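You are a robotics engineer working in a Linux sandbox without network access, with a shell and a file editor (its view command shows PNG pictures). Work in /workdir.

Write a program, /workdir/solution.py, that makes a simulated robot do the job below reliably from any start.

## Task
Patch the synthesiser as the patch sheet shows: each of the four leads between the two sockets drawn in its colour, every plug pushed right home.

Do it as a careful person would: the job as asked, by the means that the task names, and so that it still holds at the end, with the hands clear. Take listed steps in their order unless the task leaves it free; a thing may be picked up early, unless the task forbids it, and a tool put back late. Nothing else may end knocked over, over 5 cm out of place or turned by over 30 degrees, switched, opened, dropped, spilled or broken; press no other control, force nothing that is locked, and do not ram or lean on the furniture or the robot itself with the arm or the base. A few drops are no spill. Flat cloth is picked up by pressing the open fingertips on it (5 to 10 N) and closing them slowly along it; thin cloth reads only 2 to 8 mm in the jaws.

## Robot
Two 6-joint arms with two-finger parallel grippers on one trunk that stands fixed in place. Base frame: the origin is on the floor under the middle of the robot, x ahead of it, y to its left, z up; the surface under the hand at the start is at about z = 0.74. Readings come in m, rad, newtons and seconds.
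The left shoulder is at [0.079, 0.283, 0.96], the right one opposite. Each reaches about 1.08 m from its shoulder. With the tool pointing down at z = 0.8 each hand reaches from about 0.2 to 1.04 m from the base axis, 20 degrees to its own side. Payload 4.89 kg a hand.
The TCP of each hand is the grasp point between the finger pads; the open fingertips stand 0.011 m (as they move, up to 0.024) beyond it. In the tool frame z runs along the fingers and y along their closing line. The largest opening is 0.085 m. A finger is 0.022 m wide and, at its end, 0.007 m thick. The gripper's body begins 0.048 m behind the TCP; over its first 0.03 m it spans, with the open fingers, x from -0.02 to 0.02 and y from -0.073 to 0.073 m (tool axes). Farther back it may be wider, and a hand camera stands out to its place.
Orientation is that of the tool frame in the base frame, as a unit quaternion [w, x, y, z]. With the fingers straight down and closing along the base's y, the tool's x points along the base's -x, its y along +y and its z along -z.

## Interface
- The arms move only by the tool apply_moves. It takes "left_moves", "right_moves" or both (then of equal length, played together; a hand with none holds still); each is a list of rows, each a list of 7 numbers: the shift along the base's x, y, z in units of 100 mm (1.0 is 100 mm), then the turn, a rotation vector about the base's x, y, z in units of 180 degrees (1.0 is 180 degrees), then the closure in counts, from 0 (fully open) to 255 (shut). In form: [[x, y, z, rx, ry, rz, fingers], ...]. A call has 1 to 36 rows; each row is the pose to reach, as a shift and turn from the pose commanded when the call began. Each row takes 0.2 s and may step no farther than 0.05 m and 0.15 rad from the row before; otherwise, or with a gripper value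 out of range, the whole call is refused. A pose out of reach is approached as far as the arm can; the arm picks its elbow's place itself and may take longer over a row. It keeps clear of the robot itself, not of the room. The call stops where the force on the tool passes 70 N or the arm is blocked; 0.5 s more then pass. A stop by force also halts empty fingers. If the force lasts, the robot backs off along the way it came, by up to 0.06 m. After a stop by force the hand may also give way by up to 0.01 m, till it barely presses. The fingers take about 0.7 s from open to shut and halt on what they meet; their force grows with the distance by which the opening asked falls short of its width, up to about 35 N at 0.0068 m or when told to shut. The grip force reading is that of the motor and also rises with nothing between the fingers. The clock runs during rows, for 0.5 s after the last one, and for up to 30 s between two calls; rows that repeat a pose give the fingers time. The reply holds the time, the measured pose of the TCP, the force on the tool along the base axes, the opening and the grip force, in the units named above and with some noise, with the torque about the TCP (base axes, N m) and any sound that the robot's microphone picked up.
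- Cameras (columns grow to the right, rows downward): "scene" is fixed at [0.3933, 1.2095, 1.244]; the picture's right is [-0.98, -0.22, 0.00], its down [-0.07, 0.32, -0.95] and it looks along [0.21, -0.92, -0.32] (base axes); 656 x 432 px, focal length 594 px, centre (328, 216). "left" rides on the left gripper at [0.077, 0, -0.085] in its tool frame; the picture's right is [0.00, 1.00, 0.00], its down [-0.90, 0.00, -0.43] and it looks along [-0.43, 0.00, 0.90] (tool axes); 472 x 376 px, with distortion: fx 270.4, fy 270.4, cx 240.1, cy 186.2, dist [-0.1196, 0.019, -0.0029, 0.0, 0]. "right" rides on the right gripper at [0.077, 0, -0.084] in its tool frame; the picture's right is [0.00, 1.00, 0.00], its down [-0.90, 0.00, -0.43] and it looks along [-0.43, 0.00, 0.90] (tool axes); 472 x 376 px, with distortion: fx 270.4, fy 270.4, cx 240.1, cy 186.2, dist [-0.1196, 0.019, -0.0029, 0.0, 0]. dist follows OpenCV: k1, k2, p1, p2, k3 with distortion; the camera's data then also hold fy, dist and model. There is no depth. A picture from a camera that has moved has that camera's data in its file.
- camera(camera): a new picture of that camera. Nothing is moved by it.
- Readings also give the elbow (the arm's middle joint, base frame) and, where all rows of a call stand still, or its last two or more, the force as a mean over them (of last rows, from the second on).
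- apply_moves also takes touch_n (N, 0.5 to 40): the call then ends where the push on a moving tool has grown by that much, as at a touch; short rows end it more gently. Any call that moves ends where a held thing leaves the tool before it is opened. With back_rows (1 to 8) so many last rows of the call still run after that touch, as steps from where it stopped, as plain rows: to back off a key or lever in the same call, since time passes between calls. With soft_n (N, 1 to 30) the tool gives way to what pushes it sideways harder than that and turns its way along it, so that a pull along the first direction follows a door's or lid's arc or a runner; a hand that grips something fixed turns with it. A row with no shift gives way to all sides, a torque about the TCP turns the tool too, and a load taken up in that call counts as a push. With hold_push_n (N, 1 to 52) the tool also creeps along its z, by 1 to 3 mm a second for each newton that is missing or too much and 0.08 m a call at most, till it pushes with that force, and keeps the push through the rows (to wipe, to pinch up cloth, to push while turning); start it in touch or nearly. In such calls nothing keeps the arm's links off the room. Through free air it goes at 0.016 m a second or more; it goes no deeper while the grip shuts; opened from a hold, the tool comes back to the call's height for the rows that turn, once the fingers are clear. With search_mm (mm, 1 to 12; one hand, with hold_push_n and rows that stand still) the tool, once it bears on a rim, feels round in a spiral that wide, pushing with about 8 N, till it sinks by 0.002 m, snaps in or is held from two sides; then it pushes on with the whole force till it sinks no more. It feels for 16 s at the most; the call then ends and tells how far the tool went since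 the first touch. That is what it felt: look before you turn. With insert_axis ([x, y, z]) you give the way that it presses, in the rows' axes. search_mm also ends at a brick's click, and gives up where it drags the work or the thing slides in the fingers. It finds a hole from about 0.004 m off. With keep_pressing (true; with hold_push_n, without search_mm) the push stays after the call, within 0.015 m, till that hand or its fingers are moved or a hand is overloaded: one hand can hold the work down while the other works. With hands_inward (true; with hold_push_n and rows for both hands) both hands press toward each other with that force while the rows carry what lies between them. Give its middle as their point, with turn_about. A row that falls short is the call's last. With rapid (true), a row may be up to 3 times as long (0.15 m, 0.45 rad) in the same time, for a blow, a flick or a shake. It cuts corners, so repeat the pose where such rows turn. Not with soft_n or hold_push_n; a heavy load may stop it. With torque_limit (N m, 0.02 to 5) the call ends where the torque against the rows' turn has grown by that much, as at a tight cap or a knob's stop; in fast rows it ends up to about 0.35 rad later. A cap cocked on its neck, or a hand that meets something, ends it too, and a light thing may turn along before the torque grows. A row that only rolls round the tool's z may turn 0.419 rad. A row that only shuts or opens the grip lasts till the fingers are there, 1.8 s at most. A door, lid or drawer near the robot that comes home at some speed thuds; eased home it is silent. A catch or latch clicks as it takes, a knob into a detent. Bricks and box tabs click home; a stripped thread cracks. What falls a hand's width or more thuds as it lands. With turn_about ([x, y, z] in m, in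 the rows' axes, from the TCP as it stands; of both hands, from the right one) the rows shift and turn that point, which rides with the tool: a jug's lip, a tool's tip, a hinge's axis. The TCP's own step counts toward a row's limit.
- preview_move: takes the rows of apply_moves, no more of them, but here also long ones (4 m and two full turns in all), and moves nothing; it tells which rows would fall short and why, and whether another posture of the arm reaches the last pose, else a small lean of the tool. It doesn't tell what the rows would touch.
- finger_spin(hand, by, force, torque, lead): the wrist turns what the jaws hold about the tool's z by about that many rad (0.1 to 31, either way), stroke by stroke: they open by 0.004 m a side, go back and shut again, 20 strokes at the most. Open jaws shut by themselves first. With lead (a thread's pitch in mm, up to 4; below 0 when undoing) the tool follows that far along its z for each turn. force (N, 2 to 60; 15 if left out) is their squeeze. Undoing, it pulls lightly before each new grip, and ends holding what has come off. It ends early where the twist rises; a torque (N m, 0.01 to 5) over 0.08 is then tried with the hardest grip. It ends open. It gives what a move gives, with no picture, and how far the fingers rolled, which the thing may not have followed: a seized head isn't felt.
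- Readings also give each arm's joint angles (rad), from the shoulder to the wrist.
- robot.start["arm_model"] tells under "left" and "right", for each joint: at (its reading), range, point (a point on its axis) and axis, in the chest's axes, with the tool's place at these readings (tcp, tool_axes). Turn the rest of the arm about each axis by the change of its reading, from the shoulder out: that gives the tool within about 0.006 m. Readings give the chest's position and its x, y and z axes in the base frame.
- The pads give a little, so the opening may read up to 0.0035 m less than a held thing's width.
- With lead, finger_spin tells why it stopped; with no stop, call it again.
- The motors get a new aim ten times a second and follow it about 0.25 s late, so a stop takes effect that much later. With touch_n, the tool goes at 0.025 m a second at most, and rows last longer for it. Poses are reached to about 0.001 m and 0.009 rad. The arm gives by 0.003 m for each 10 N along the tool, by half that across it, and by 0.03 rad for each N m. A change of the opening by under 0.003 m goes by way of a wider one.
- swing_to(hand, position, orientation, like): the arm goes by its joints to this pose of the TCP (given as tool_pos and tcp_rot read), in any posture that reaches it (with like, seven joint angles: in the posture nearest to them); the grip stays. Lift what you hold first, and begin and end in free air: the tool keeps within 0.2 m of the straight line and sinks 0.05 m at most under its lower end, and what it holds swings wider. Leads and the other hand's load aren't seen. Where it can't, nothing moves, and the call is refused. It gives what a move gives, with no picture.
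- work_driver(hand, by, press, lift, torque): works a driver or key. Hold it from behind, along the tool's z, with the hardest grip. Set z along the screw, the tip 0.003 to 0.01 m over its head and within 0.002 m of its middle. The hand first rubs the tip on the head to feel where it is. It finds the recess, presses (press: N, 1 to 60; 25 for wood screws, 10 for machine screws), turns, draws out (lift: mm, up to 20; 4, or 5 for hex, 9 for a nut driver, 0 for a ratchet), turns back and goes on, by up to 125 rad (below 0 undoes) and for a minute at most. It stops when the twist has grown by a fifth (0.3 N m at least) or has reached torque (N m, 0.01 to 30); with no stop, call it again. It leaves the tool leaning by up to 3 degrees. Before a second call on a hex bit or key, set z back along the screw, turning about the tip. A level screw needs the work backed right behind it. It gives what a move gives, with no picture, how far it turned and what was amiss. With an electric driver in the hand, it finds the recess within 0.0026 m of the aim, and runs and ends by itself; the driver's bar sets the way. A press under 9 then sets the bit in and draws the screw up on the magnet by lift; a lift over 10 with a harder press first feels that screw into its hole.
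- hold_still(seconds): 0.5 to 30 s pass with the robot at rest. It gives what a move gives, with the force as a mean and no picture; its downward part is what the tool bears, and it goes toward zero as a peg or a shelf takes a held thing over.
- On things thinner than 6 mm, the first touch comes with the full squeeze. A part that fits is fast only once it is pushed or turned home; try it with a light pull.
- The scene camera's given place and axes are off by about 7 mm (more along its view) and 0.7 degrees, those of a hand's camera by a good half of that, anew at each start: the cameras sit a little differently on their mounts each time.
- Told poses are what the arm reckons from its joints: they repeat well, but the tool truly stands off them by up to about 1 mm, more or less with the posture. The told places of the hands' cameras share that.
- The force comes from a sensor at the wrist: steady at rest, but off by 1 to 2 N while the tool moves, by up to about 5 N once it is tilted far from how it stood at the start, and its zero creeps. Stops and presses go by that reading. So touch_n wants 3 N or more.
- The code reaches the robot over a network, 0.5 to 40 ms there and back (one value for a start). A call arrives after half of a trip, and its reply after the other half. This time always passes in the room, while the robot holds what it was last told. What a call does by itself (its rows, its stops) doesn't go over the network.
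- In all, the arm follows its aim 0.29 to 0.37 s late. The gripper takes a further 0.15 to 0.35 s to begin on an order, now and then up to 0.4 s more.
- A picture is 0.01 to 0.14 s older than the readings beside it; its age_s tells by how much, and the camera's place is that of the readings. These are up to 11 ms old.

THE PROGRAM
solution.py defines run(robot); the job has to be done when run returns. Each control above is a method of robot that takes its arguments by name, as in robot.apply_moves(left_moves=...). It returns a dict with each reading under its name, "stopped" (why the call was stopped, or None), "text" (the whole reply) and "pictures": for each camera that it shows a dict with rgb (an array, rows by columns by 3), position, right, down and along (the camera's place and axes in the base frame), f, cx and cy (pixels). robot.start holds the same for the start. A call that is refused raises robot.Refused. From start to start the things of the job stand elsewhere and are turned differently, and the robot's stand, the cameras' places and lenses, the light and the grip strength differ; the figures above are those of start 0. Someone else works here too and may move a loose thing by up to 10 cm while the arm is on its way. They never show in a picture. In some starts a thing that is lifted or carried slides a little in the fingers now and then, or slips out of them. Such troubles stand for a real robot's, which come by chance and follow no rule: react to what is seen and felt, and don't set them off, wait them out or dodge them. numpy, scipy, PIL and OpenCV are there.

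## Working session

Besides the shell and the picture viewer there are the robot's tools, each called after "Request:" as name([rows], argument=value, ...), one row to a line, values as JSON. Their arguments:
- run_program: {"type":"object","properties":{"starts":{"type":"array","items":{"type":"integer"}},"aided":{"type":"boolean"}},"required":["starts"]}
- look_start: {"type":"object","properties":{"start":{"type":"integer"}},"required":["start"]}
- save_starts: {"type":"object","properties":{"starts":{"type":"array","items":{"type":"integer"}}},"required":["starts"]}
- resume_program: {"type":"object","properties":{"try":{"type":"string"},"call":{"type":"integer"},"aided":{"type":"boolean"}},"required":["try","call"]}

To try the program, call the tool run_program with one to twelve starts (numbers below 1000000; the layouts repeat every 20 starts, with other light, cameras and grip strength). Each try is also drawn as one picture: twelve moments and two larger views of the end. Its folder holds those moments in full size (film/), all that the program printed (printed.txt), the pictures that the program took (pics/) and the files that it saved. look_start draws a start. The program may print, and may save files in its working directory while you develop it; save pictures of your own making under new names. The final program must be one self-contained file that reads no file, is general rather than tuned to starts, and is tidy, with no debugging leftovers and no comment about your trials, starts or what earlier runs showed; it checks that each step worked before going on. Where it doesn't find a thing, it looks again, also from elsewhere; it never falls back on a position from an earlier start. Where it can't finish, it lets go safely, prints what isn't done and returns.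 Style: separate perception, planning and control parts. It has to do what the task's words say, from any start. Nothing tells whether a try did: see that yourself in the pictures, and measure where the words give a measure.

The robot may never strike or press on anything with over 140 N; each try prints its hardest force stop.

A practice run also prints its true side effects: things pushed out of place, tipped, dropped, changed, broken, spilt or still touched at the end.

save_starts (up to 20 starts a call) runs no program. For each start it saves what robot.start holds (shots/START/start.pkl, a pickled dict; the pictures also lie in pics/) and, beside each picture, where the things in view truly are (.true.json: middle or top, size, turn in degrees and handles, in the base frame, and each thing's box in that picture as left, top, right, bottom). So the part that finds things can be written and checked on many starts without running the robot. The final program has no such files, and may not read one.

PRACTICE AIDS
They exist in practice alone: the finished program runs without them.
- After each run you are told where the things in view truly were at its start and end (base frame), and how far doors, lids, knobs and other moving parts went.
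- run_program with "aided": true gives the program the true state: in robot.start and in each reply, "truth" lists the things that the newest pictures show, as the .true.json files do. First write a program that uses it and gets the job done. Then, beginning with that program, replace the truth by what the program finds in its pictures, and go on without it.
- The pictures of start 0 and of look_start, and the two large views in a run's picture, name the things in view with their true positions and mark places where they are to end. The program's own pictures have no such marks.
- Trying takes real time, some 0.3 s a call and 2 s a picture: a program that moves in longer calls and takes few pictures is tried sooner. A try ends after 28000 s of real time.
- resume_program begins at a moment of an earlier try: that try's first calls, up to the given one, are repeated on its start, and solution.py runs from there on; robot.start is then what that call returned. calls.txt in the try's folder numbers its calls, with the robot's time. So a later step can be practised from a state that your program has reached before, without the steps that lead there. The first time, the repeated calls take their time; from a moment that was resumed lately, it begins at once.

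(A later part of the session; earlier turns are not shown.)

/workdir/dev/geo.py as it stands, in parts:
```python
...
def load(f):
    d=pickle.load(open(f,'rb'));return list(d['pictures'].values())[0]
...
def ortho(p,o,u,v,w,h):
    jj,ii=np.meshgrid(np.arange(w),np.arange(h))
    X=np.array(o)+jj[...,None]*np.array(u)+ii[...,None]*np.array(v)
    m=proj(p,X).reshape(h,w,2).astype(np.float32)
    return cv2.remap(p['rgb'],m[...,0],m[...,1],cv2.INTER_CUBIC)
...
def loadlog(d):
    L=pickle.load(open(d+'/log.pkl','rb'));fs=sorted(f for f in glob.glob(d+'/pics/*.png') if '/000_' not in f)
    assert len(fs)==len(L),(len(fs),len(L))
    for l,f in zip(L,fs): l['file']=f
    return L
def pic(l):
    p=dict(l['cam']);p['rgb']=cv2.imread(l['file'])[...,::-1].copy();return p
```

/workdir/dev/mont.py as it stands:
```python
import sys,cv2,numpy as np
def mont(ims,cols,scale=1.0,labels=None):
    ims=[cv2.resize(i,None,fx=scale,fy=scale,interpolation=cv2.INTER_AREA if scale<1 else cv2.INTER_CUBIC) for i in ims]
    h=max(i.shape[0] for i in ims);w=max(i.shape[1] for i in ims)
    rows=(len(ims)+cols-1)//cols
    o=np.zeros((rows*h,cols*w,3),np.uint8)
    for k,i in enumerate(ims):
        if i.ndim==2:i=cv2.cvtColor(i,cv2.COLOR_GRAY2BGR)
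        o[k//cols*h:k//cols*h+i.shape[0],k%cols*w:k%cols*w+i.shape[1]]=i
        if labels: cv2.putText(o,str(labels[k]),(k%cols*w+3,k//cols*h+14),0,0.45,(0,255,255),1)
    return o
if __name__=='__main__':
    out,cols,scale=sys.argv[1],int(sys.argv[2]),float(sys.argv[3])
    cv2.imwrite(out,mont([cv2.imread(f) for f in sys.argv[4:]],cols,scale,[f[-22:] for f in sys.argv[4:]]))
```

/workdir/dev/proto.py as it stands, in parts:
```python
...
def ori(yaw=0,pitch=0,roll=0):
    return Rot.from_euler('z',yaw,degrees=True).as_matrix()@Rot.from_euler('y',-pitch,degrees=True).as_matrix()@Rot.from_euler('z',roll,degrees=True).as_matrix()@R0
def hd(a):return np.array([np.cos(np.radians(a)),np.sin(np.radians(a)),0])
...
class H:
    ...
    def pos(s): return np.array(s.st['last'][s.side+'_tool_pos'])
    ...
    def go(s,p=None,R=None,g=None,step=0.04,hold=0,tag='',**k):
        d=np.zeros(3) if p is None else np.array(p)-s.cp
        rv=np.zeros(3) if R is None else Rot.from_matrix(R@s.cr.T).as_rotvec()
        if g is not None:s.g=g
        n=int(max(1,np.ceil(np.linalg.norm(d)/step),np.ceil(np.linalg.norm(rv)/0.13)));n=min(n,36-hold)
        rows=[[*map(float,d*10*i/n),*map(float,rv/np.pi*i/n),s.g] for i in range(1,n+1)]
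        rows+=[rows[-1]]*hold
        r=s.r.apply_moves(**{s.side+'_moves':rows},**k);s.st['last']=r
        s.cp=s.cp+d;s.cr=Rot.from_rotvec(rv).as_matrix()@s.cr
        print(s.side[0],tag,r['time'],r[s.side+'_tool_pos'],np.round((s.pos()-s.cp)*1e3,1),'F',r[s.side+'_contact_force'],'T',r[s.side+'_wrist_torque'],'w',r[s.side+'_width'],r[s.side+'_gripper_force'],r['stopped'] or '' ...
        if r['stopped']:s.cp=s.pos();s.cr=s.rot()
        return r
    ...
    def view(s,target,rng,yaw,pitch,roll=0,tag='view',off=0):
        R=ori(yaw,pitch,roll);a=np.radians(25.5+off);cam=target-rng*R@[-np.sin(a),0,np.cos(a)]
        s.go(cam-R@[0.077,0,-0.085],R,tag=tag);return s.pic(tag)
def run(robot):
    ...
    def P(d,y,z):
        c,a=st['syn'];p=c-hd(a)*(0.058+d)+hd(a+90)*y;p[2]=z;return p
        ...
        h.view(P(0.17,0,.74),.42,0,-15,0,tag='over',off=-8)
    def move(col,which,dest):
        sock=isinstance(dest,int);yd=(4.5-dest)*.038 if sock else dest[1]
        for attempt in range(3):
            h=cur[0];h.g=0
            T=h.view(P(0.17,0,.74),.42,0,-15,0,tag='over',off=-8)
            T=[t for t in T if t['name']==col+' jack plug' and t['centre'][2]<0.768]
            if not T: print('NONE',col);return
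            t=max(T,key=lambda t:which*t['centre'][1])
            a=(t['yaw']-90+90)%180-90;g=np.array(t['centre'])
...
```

View /workdir/tmp/a.png

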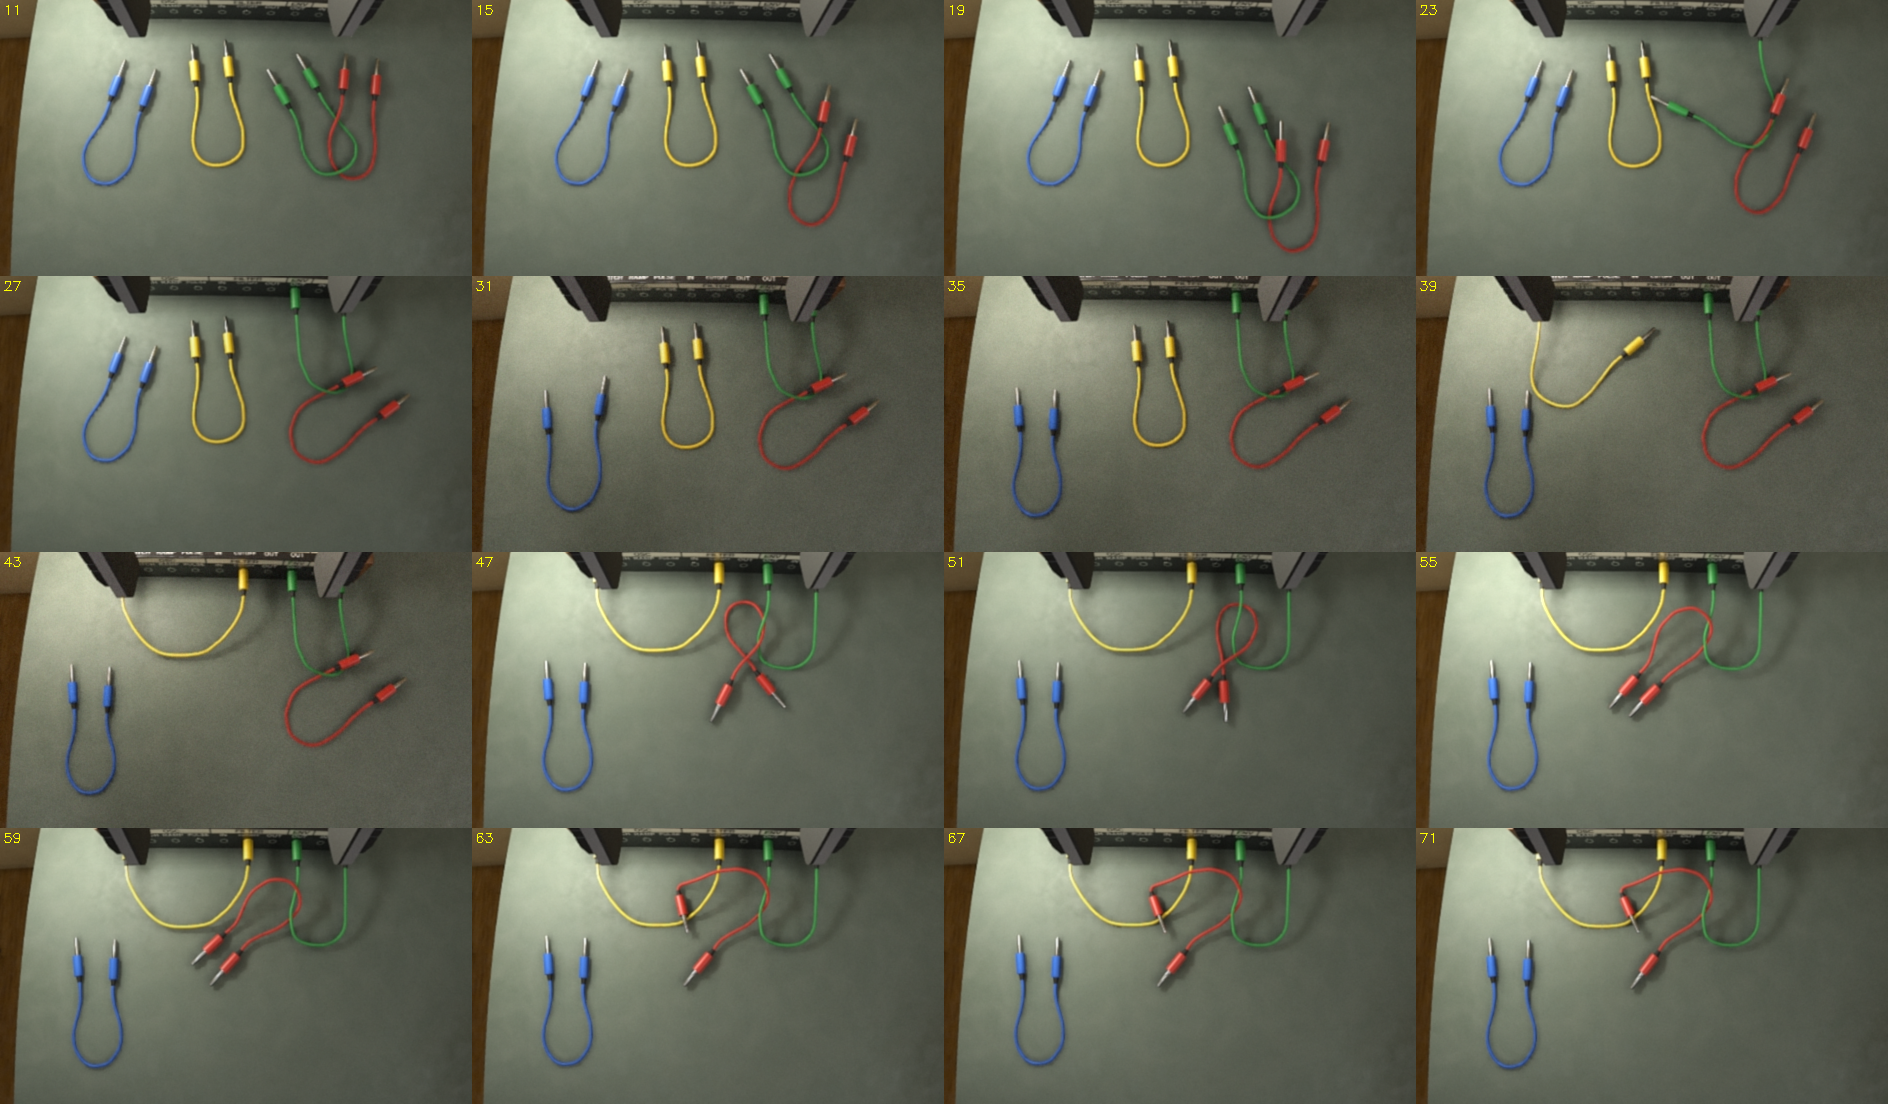

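```bash
cd /workdir; cat > tmp/t.py <<'E'
import sys;sys.path.insert(0,'dev')
from geo import *
from mont import mont
ims=[]
for s in range(20):
    T=sum([json.load(open(f'shots/{s}/pics/000_{c}.true.json'))['things'] for c in ['scene','left','right']],[])
    c=np.mean([t['centre'] for t in {tuple(t['centre']):t for t in T}.values() if 'plug' in t['name']],0)
    out=None
    d=pickle.load(open(f'shots/{s}/start.pkl','rb'))['pictures']
    o=[c[0]+.07,c[1]+.28,.744]
    a=ortho(d['left'],o,[0,-.0012,0],[-.0012,0,0],470,240);b=ortho(d['right'],o,[0,-.0012,0],[-.0012,0,0],470,240)
    m=np.zeros(a.shape[:2],bool);m[:,:215]=True;m=(m&(a.sum(2)>0))|(b.sum(2)==0)
    n=lambda x:np.clip(x*110./np.median(x[x>0]),0,255).astype(np.uint8)
    ims.append(np.where(m[...,None],n(a),n(b))[...,::-1].copy())
cv2.imwrite('tmp/a.png',mont(ims,4,1,list(range(20))))
E
python3 tmp/t.py; grep -h "stopped in" runs/006_start6/printed.txt | head -1; head -14 runs/006_start12/printed.txt | cut -c1-400
```

```text
r down 60.3 [0.6534, -0.2418, 0.7673] [-0.1  0.7  1.8] F [-0.8, -0.4, 2.3] T [0.05, -0.09, -0.01] w 0.0285 0.0 stopped in row 5 (right hand): the force on the tool changed by as much as was asked; the commanded pose now lies on the row's line, as far along as the tool got stopped in row 5 (right hand): the force on the tool changed by as much as was asked; the commanded pose now lies on the row's line, as far along as the tool got
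r park 2.3 [0.4995, -0.5069, 1.0494] [-0.5  0.1 -0.6] F [-0.2, 0.1, 0.2] T [0.0, -0.03, -0.01] w 0.0853 0.1 
l row 4.9 [0.6649, 0.0857, 0.8787] [-0.8 -0.3  0.1] F [-1.8, 4.6, -1.4] T [-0.47, -0.31, -0.44] w 0.0853 0.1 
l sheet 6.8 [0.7987, 0.0796, 1.0787] [ 0.1 -0.7  0.3] F [-2.3, 6.5, -2.2] T [-0.5, -0.43, -0.78] w 0.0853 0.0 
l row 9.2 [0.7697, 0.0975, 0.8521] [-0.5 -0.2 -0.3] F [-1.5, 2.6, -1.3] T [-0.23, -0.25, -0.21] w 0.0853 0.0 
l row 12.4 [0.7704, 0.1577, 0.8523] [ 0.2 -0.6 -0.1] F [-0.8, 3.3, -1.1] T [-0.43, -0.16, -0.18] w 0.0853 0.0 
l row 14.6 [0.7942, 0.1281, 0.8277] [-0.5  0.1  0.3] F [0.1, 0.0, 0.4] T [-0.01, 0.01, -0.01] w 0.0853 0.0 
l over 16.7 [0.6787, 0.0935, 1.0585] [-0.5 -0.5  0.9] F [1.1, -1.7, -0.2] T [0.2, 0.16, -0.07] w 0.0853 0.0 
l park 20.1 [0.4994, 0.5934, 1.0497] [-0.6  0.4 -0.3] F [0.3, -0.8, -0.3] T [0.11, 0.03, -0.01] w 0.0853 0.1 
r row 24.2 [0.6641, 0.0878, 0.8786] [-0.7 -0.2 -0. ] F [-0.9, 1.2, 1.5] T [-0.12, -0.02, -0.07] w 0.0853 0.1 
r row 26.2 [0.7675, 0.0178, 0.8523] [ 0.1  0.  -0.1] F [-0.9, 1.7, 1.7] T [-0.26, -0.02, -0.14] w 0.0853 0.0 
r row 29.5 [0.7675, 0.0784, 0.8525] [0.1 0.1 0.1] F [-0.4, 0.1, 0.7] T [0.0, -0.04, 0.02] w 0.0853 0.0 
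r row 31.7 [0.7914, 0.0482, 0.8273] [-0.5  0.2 -0.1] F [-0.3, 0.2, 0.2] T [-0.03, -0.05, 0.01] w 0.0853 0.1 
r over 33.8 [0.6868, 0.0905, 1.0409] [  7.6  -3.5 -16.7] F [0.2, -1.2, 0.2] T [0.16, 0.05, -0.03] w 0.0853 0.0 
r over 34.6 [0.6864, 0.0902, 1.0411] [  7.2  -3.8 -16.5] F [0.7, -0.7, 0.0] T [0.09, 0.09, -0.02] w 0.0853 0.1 
```

View /workdir/tmp/a.png

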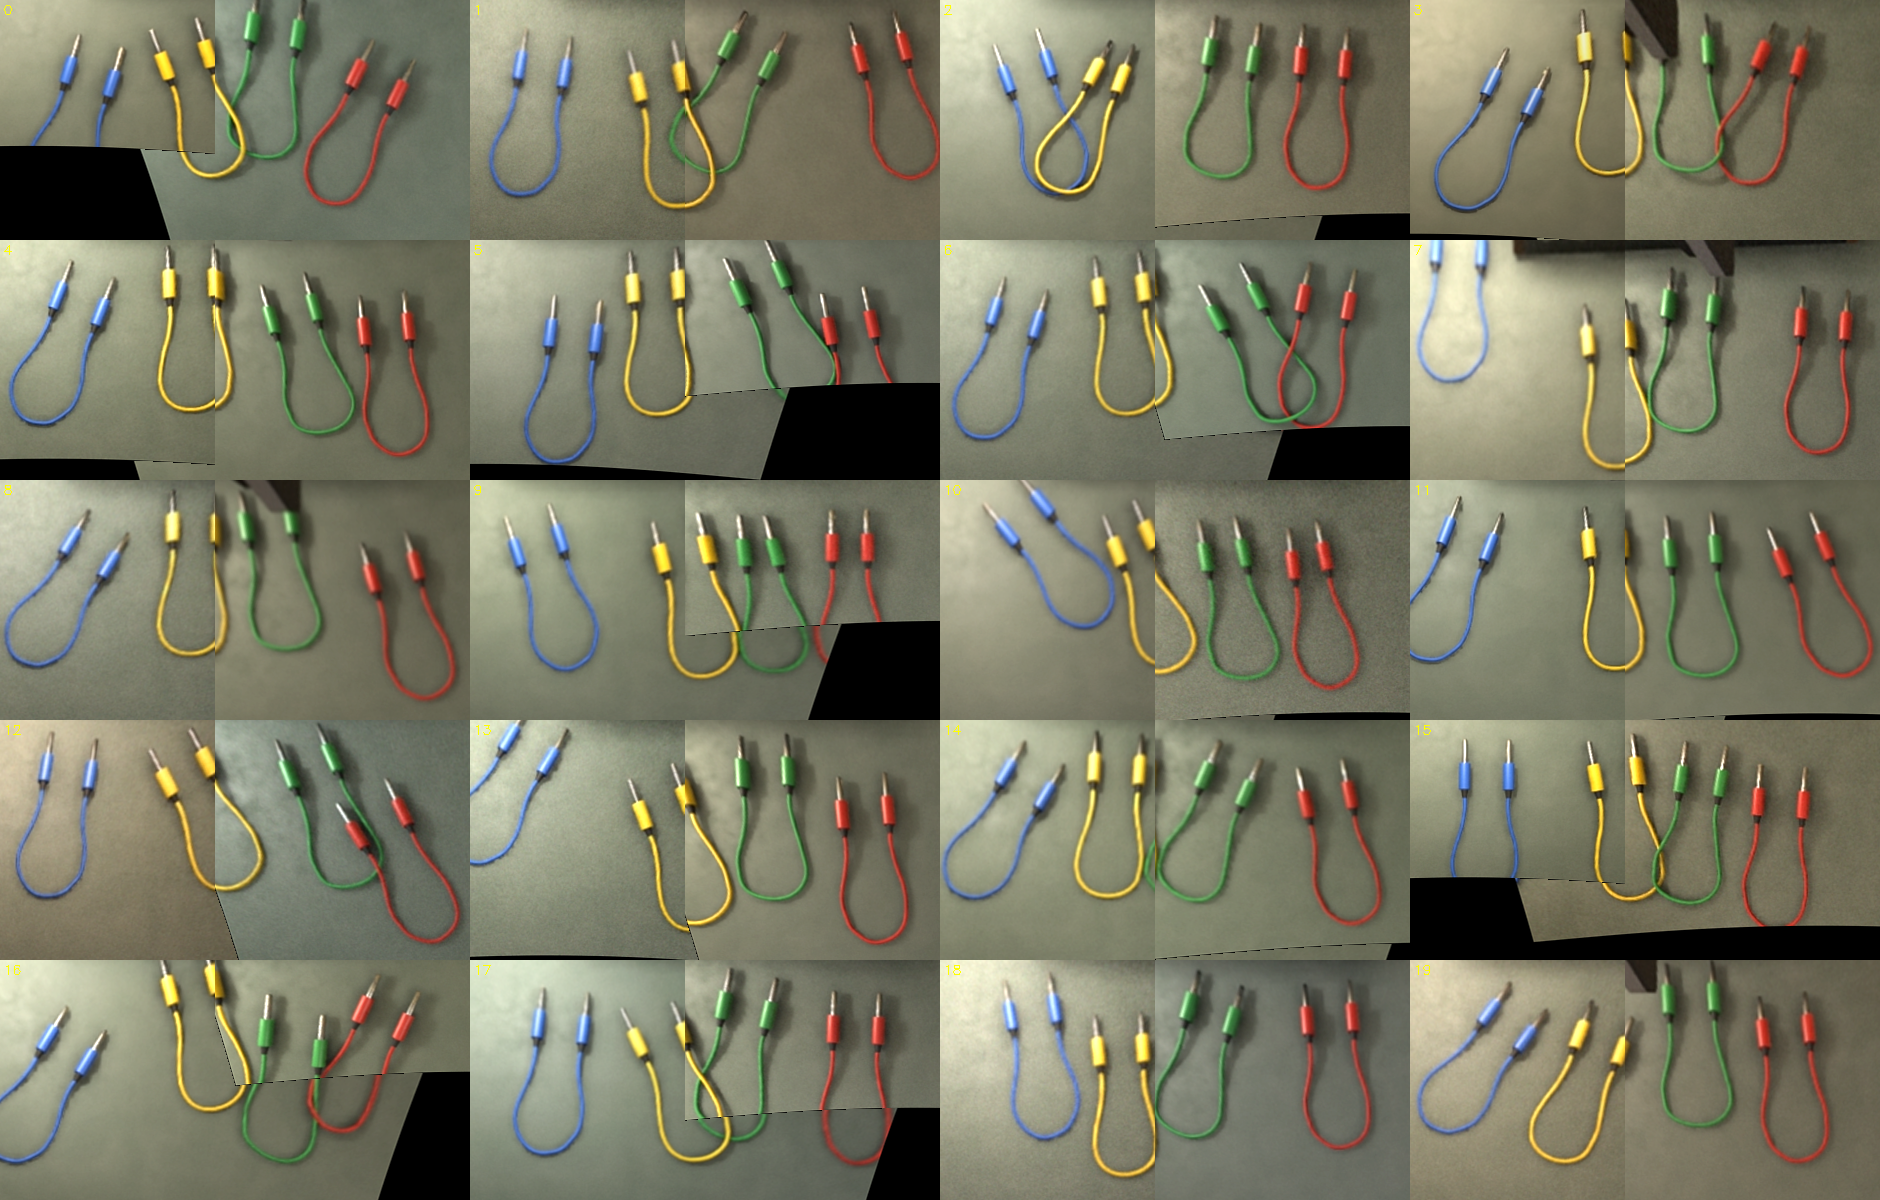

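```bash
cd /workdir; cat > tmp/t.py <<'E'
import sys;sys.path.insert(0,'dev')
from geo import *
from mont import mont
L=loadlog('runs/006_start1')
I=[i for i,l in enumerate(L) if l['tag']=='over'][-9:-1]
ims=[pic(L[i])['rgb'][::-1,::-1,::-1][80:] for i in I]
L=loadlog('runs/006_start12')
J=[i for i,l in enumerate(L) if l['tag']=='over'][2:6]
ims+=[pic(L[i])['rgb'][::-1,::-1,::-1][80:] for i in J]
cv2.imwrite('tmp/a.png',mont(ims,4,1,I+J))
E
python3 tmp/t.py; grep -E "^. (lower|enter|push|relax)" runs/006_start12/printed.txt | grep -B1 -A3 enter | cut -c1-140 | tail -28
```

```text
l lower 190.5 [0.7583, 0.0706, 0.7922] [-0.1 -0.4 -0.3] F [-0.3, 0.3, -0.3] T [-0.02, -0.03, -0.01] w 0.0135 35.5 
l enter 193.2 [0.7776, 0.0707, 0.7921] [-0.8  0.4 -0.4] F [-2.0, 2.0, 0.4] T [0.06, -0.08, 0.07] w 0.0135 35.6 
l push 195.8 [0.797, 0.0699, 0.7922] [-2.4  0.3 -0.3] F [-9.0, 3.8, 1.7] T [0.02, 0.06, 0.09] w 0.0135 35.7  heard: snap
l push 197.2 [0.7979, 0.0697, 0.7922] [-3.   0.2 -0.3] F [-9.7, 3.5, 1.6] T [-0.01, -0.01, 0.07] w 0.0135 36.3 
l push 198.7 [0.798, 0.0696, 0.7923] [-4.4  0.1 -0.2] F [-17.3, 5.8, 3.3] T [0.04, -0.03, 0.08] w 0.0135 35.6 
--
l lower 285.7 [0.7626, 0.1845, 0.7924] [ 0.2 -0.4 -0.1] F [0.4, 0.1, 0.0] T [-0.02, 0.06, 0.02] w 0.014 35.7 
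l enter 288.4 [0.782, 0.1844, 0.7926] [-0.4  0.2  0.1] F [-2.4, 2.9, -0.2] T [0.0, 0.02, 0.1] w 0.014 35.4 
l push 291.0 [0.8007, 0.1839, 0.7927] [-2.7  0.4  0.2] F [-9.1, 3.3, 2.0] T [0.0, 0.01, 0.08] w 0.014 36.1  heard: snap
l push 292.4 [0.8016, 0.1839, 0.7925] [-3.3  0.5  0. ] F [-12.4, 4.2, 2.9] T [0.03, 0.04, 0.08] w 0.014 35.7 
l push 293.9 [0.8016, 0.1838, 0.7926] [-4.8  0.4  0.1] F [-17.3, 5.6, 3.8] T [0.08, 0.01, 0.1] w 0.014 35.7 
--
l lower 312.9 [0.7598, 0.1084, 0.7923] [ 0.1 -0.6 -0.2] F [0.1, 0.1, 0.2] T [-0.02, 0.02, -0.01] w 0.0135 36.1 
l enter 315.6 [0.7792, 0.1086, 0.7912] [-0.5  0.3 -1.3] F [-1.7, 2.3, -2.4] T [-0.05, 0.11, 0.08] w 0.0135 35.7 
l push 318.2 [0.7983, 0.1077, 0.7917] [-2.4  0.2 -0.8] F [-10.1, 4.6, 1.0] T [0.05, 0.13, 0.13] w 0.0135 35.8  heard: snap
l push 319.6 [0.7991, 0.1077, 0.7918] [-3.1  0.2 -0.7] F [-11.1, 4.3, 1.3] T [0.04, 0.07, 0.09] w 0.0135 35.5 
l push 321.1 [0.7993, 0.1076, 0.792] [-4.4  0.2 -0.5] F [-15.8, 5.9, 1.2] T [0.06, 0.13, 0.12] w 0.0135 36.0 
--
l lower 407.2 [0.7542, -0.0432, 0.7922] [-0.2 -0.3 -0.3] F [0.4, 0.4, 0.1] T [-0.06, 0.06, 0.0] w 0.0135 35.9 
l enter 409.9 [0.7738, -0.0436, 0.7911] [-0.6  0.  -1.4] F [-1.8, 2.5, -2.9] T [-0.06, 0.12, 0.09] w 0.0135 35.7 
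l push 412.5 [0.7931, -0.0441, 0.7914] [-2.3  0.3 -1.1] F [-8.6, 4.0, -1.3] T [0.05, 0.21, 0.11] w 0.0135 35.7  heard: snap
l push 413.9 [0.7936, -0.044, 0.7915] [-3.3  0.4 -1. ] F [-11.9, 4.7, -0.4] T [0.0, 0.23, 0.12] w 0.0135 35.8 
l push 415.4 [0.7937, -0.0441, 0.7916] [-4.7  0.4 -0.9] F [-16.9, 6.7, 0.6] T [0.07, 0.21, 0.11] w 0.0135 35.3 
--
l lower 434.6 [0.7569, 0.0322, 0.7922] [-0.2 -0.8 -0.3] F [0.1, 1.0, -0.1] T [-0.04, 0.07, 0.02] w 0.0135 36.0 
l enter 437.3 [0.7758, 0.0323, 0.7923] [-1.3 -0.  -0.2] F [-4.8, 2.6, 0.3] T [-0.04, 0.05, 0.06] w 0.0135 35.9 
l push 439.9 [0.7911, 0.0318, 0.793] [-7.   0.2  0.5] F [-22.2, 6.8, 6.0] T [0.08, 0.15, 0.14] w 0.0135 35.4 
l relax 440.8 [0.7907, 0.0321, 0.7926] [-0.4  0.3 -0.4] F [-1.5, 2.4, -0.5] T [-0.03, 0.04, 0.0] w 0.0135 35.8 
```

View /workdir/tmp/a.png

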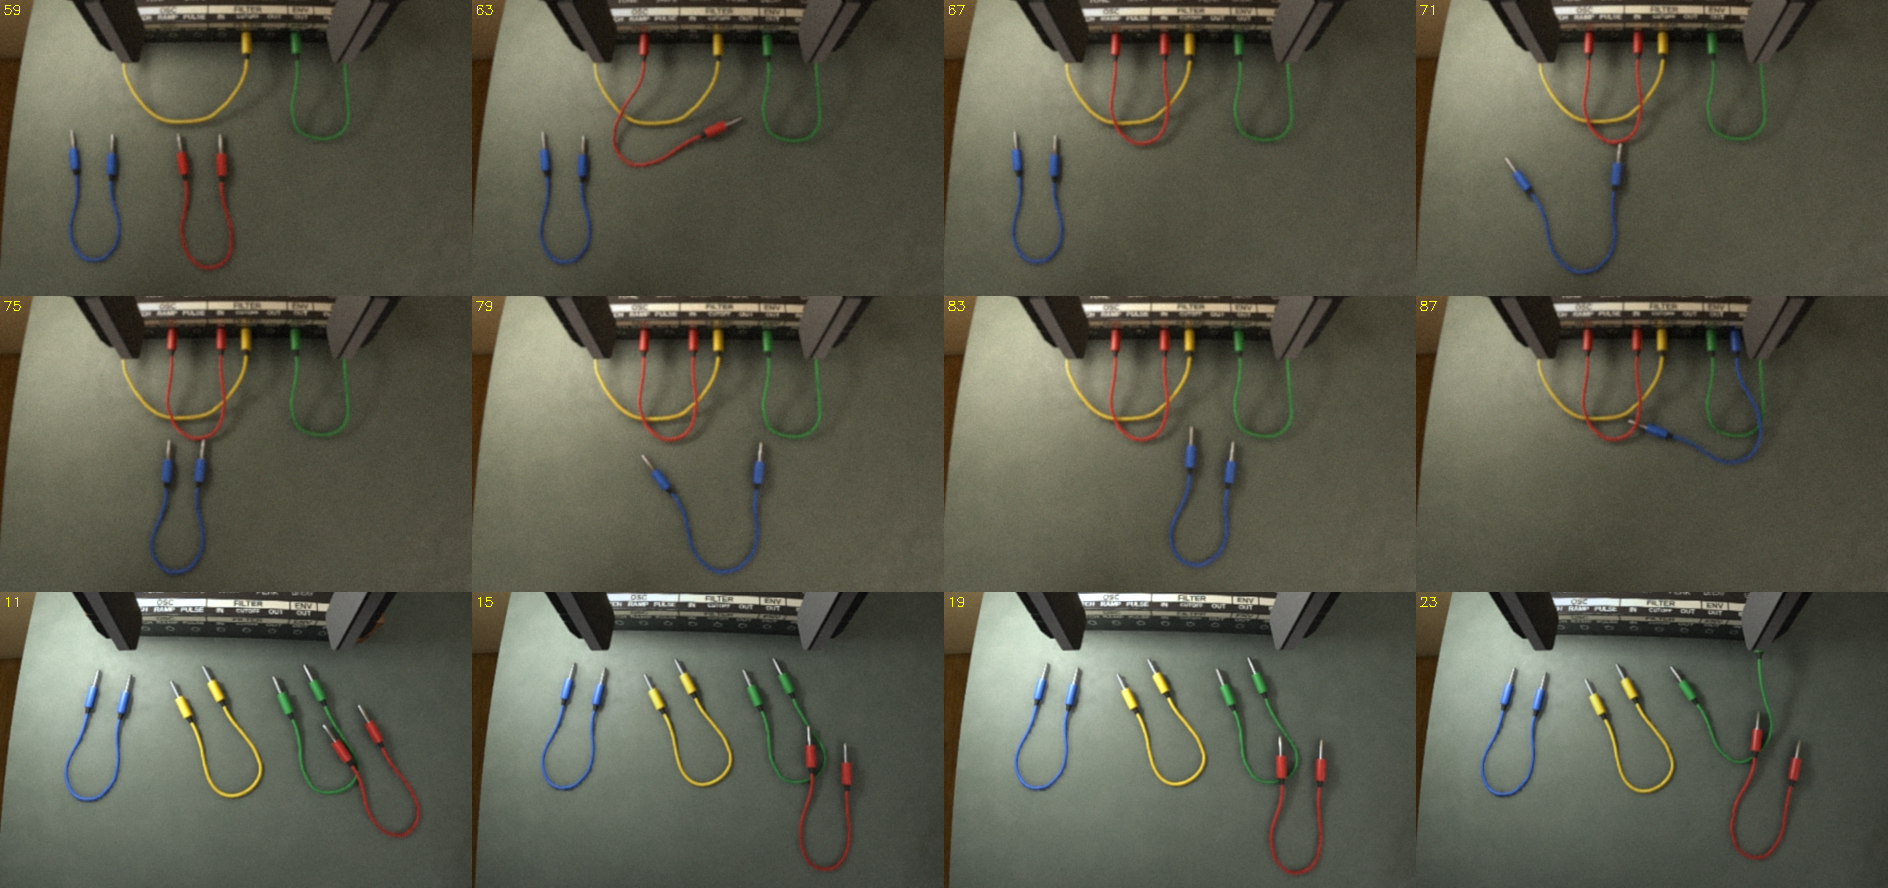

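```bash
cd /workdir; cat > tmp/t.py <<'E'
import sys;sys.path.insert(0,'dev')
from geo import *
from mont import mont
ims=[]
for s,I in [(1,[-1,-3]),(12,[-1,1]),(1,[0,1,2,4]),(6,[0,1,7,9])]:
    L=loadlog(f'runs/006_start{s}');ims+=[pic(L[i])['rgb'][::-1,::-1,::-1] for i in I]
cv2.imwrite('tmp/a.png',mont(ims,4,1))
E
python3 tmp/t.py
```

```text
(no output)
```

View /workdir/tmp/a.png

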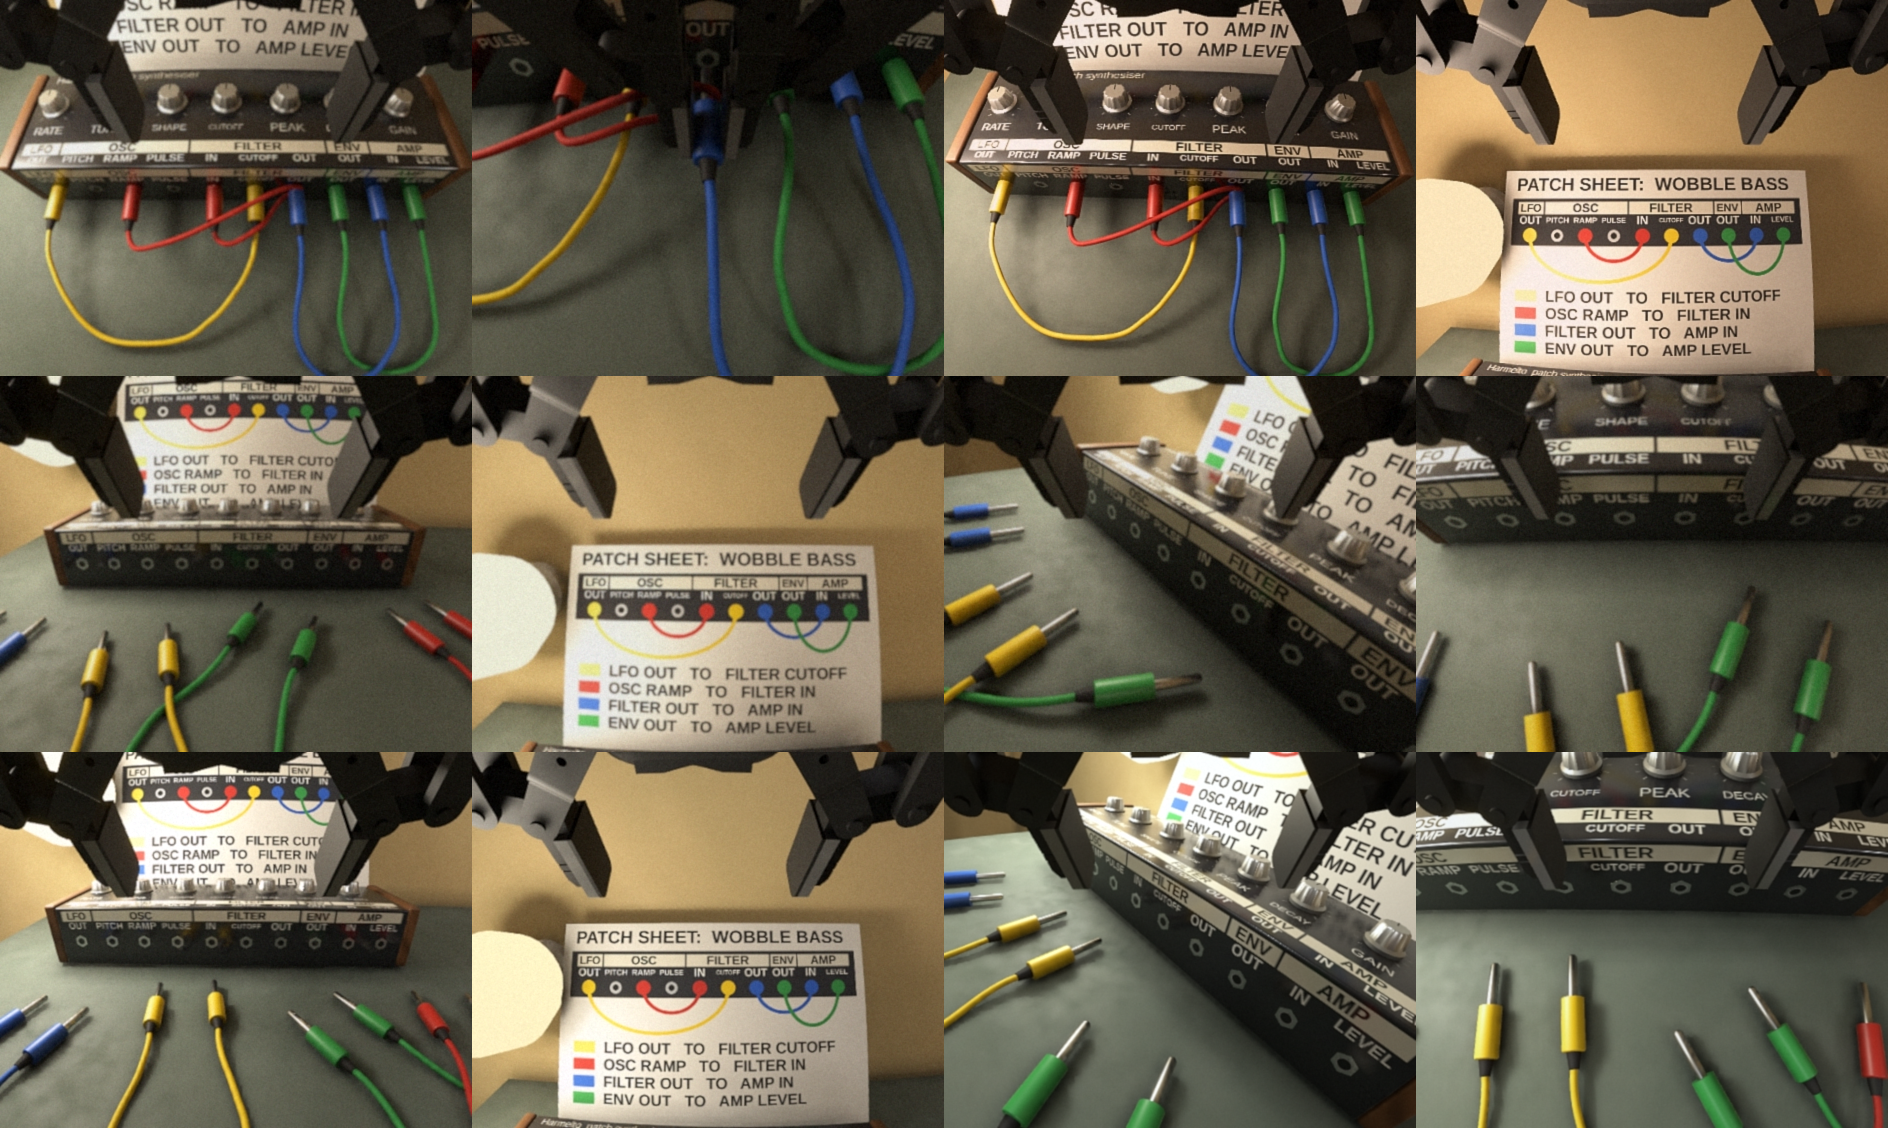

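```bash
cd /workdir; python3 - <<'E'
s=open('dev/proto.py').read()
a=s.index("    def move(col,which,dest):")
s=s[:a].replace("if r['stopped']:s.cp","if r['stopped'] or (np.linalg.norm(s.pos()-s.cp)>.003 and tag!='push'):s.cp")
s=s.replace("if not l.startswith(('left','right','time','chest'))","if not l.startswith(('left_','right_','left joints','right joints','time','chest'))")
s+='''
    h=R
    def over():
        h.g=0;return h.view(P(0.2,-0.12,.74),.42,0,-15,0,tag='over',off=-8)
    T=over();col='red'
    T=[t for t in T if t['name']==col+' jack plug'];t=min(T,key=lambda t:t['centre'][1])
    a=t['yaw']-90;g=np.array(t['centre'])-.012*hd(a);g[2]+=.0185
    h.go(g+0.04*Z,ori(a),g=170,tag='above');h.pic('above',col)
    h.go(g,ori(a),touch_n=5,step=.01,tag='down');h.go(g=255,tag='shut');h.pic('shut',col)
    h.go(g+0.05*Z,step=0.02,tag='lift');h.pic('held',col)
    h.go(g+0.41*Z,ori(0),step=0.015,tag='lift',hold=4);h.pic('held',col)
    dB,yB=.25,-.25
    h.go(P(dB-.12,yB,1.12),step=.01,hold=8,tag='carry')
    h.go(P(dB-.12,yB,1.06),step=.01,hold=2,tag='carry');h.pic('held',col)
    h.go(P(dB-.02,yB,1.035),step=.01,tag='carry')
    h.go(P(dB,yB,.96),step=.01,tag='carry');h.pic('held',col)
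    h.go(P(dB,yB-.07,.77),step=.01,tag='carry');h.pic('held',col)
    h.go(g=170,tag='open');h.go(h.cp+.06*Z,tag='up');over()
'''
open('solution.py','w').write(s)
E
```

```text
(no output)
```

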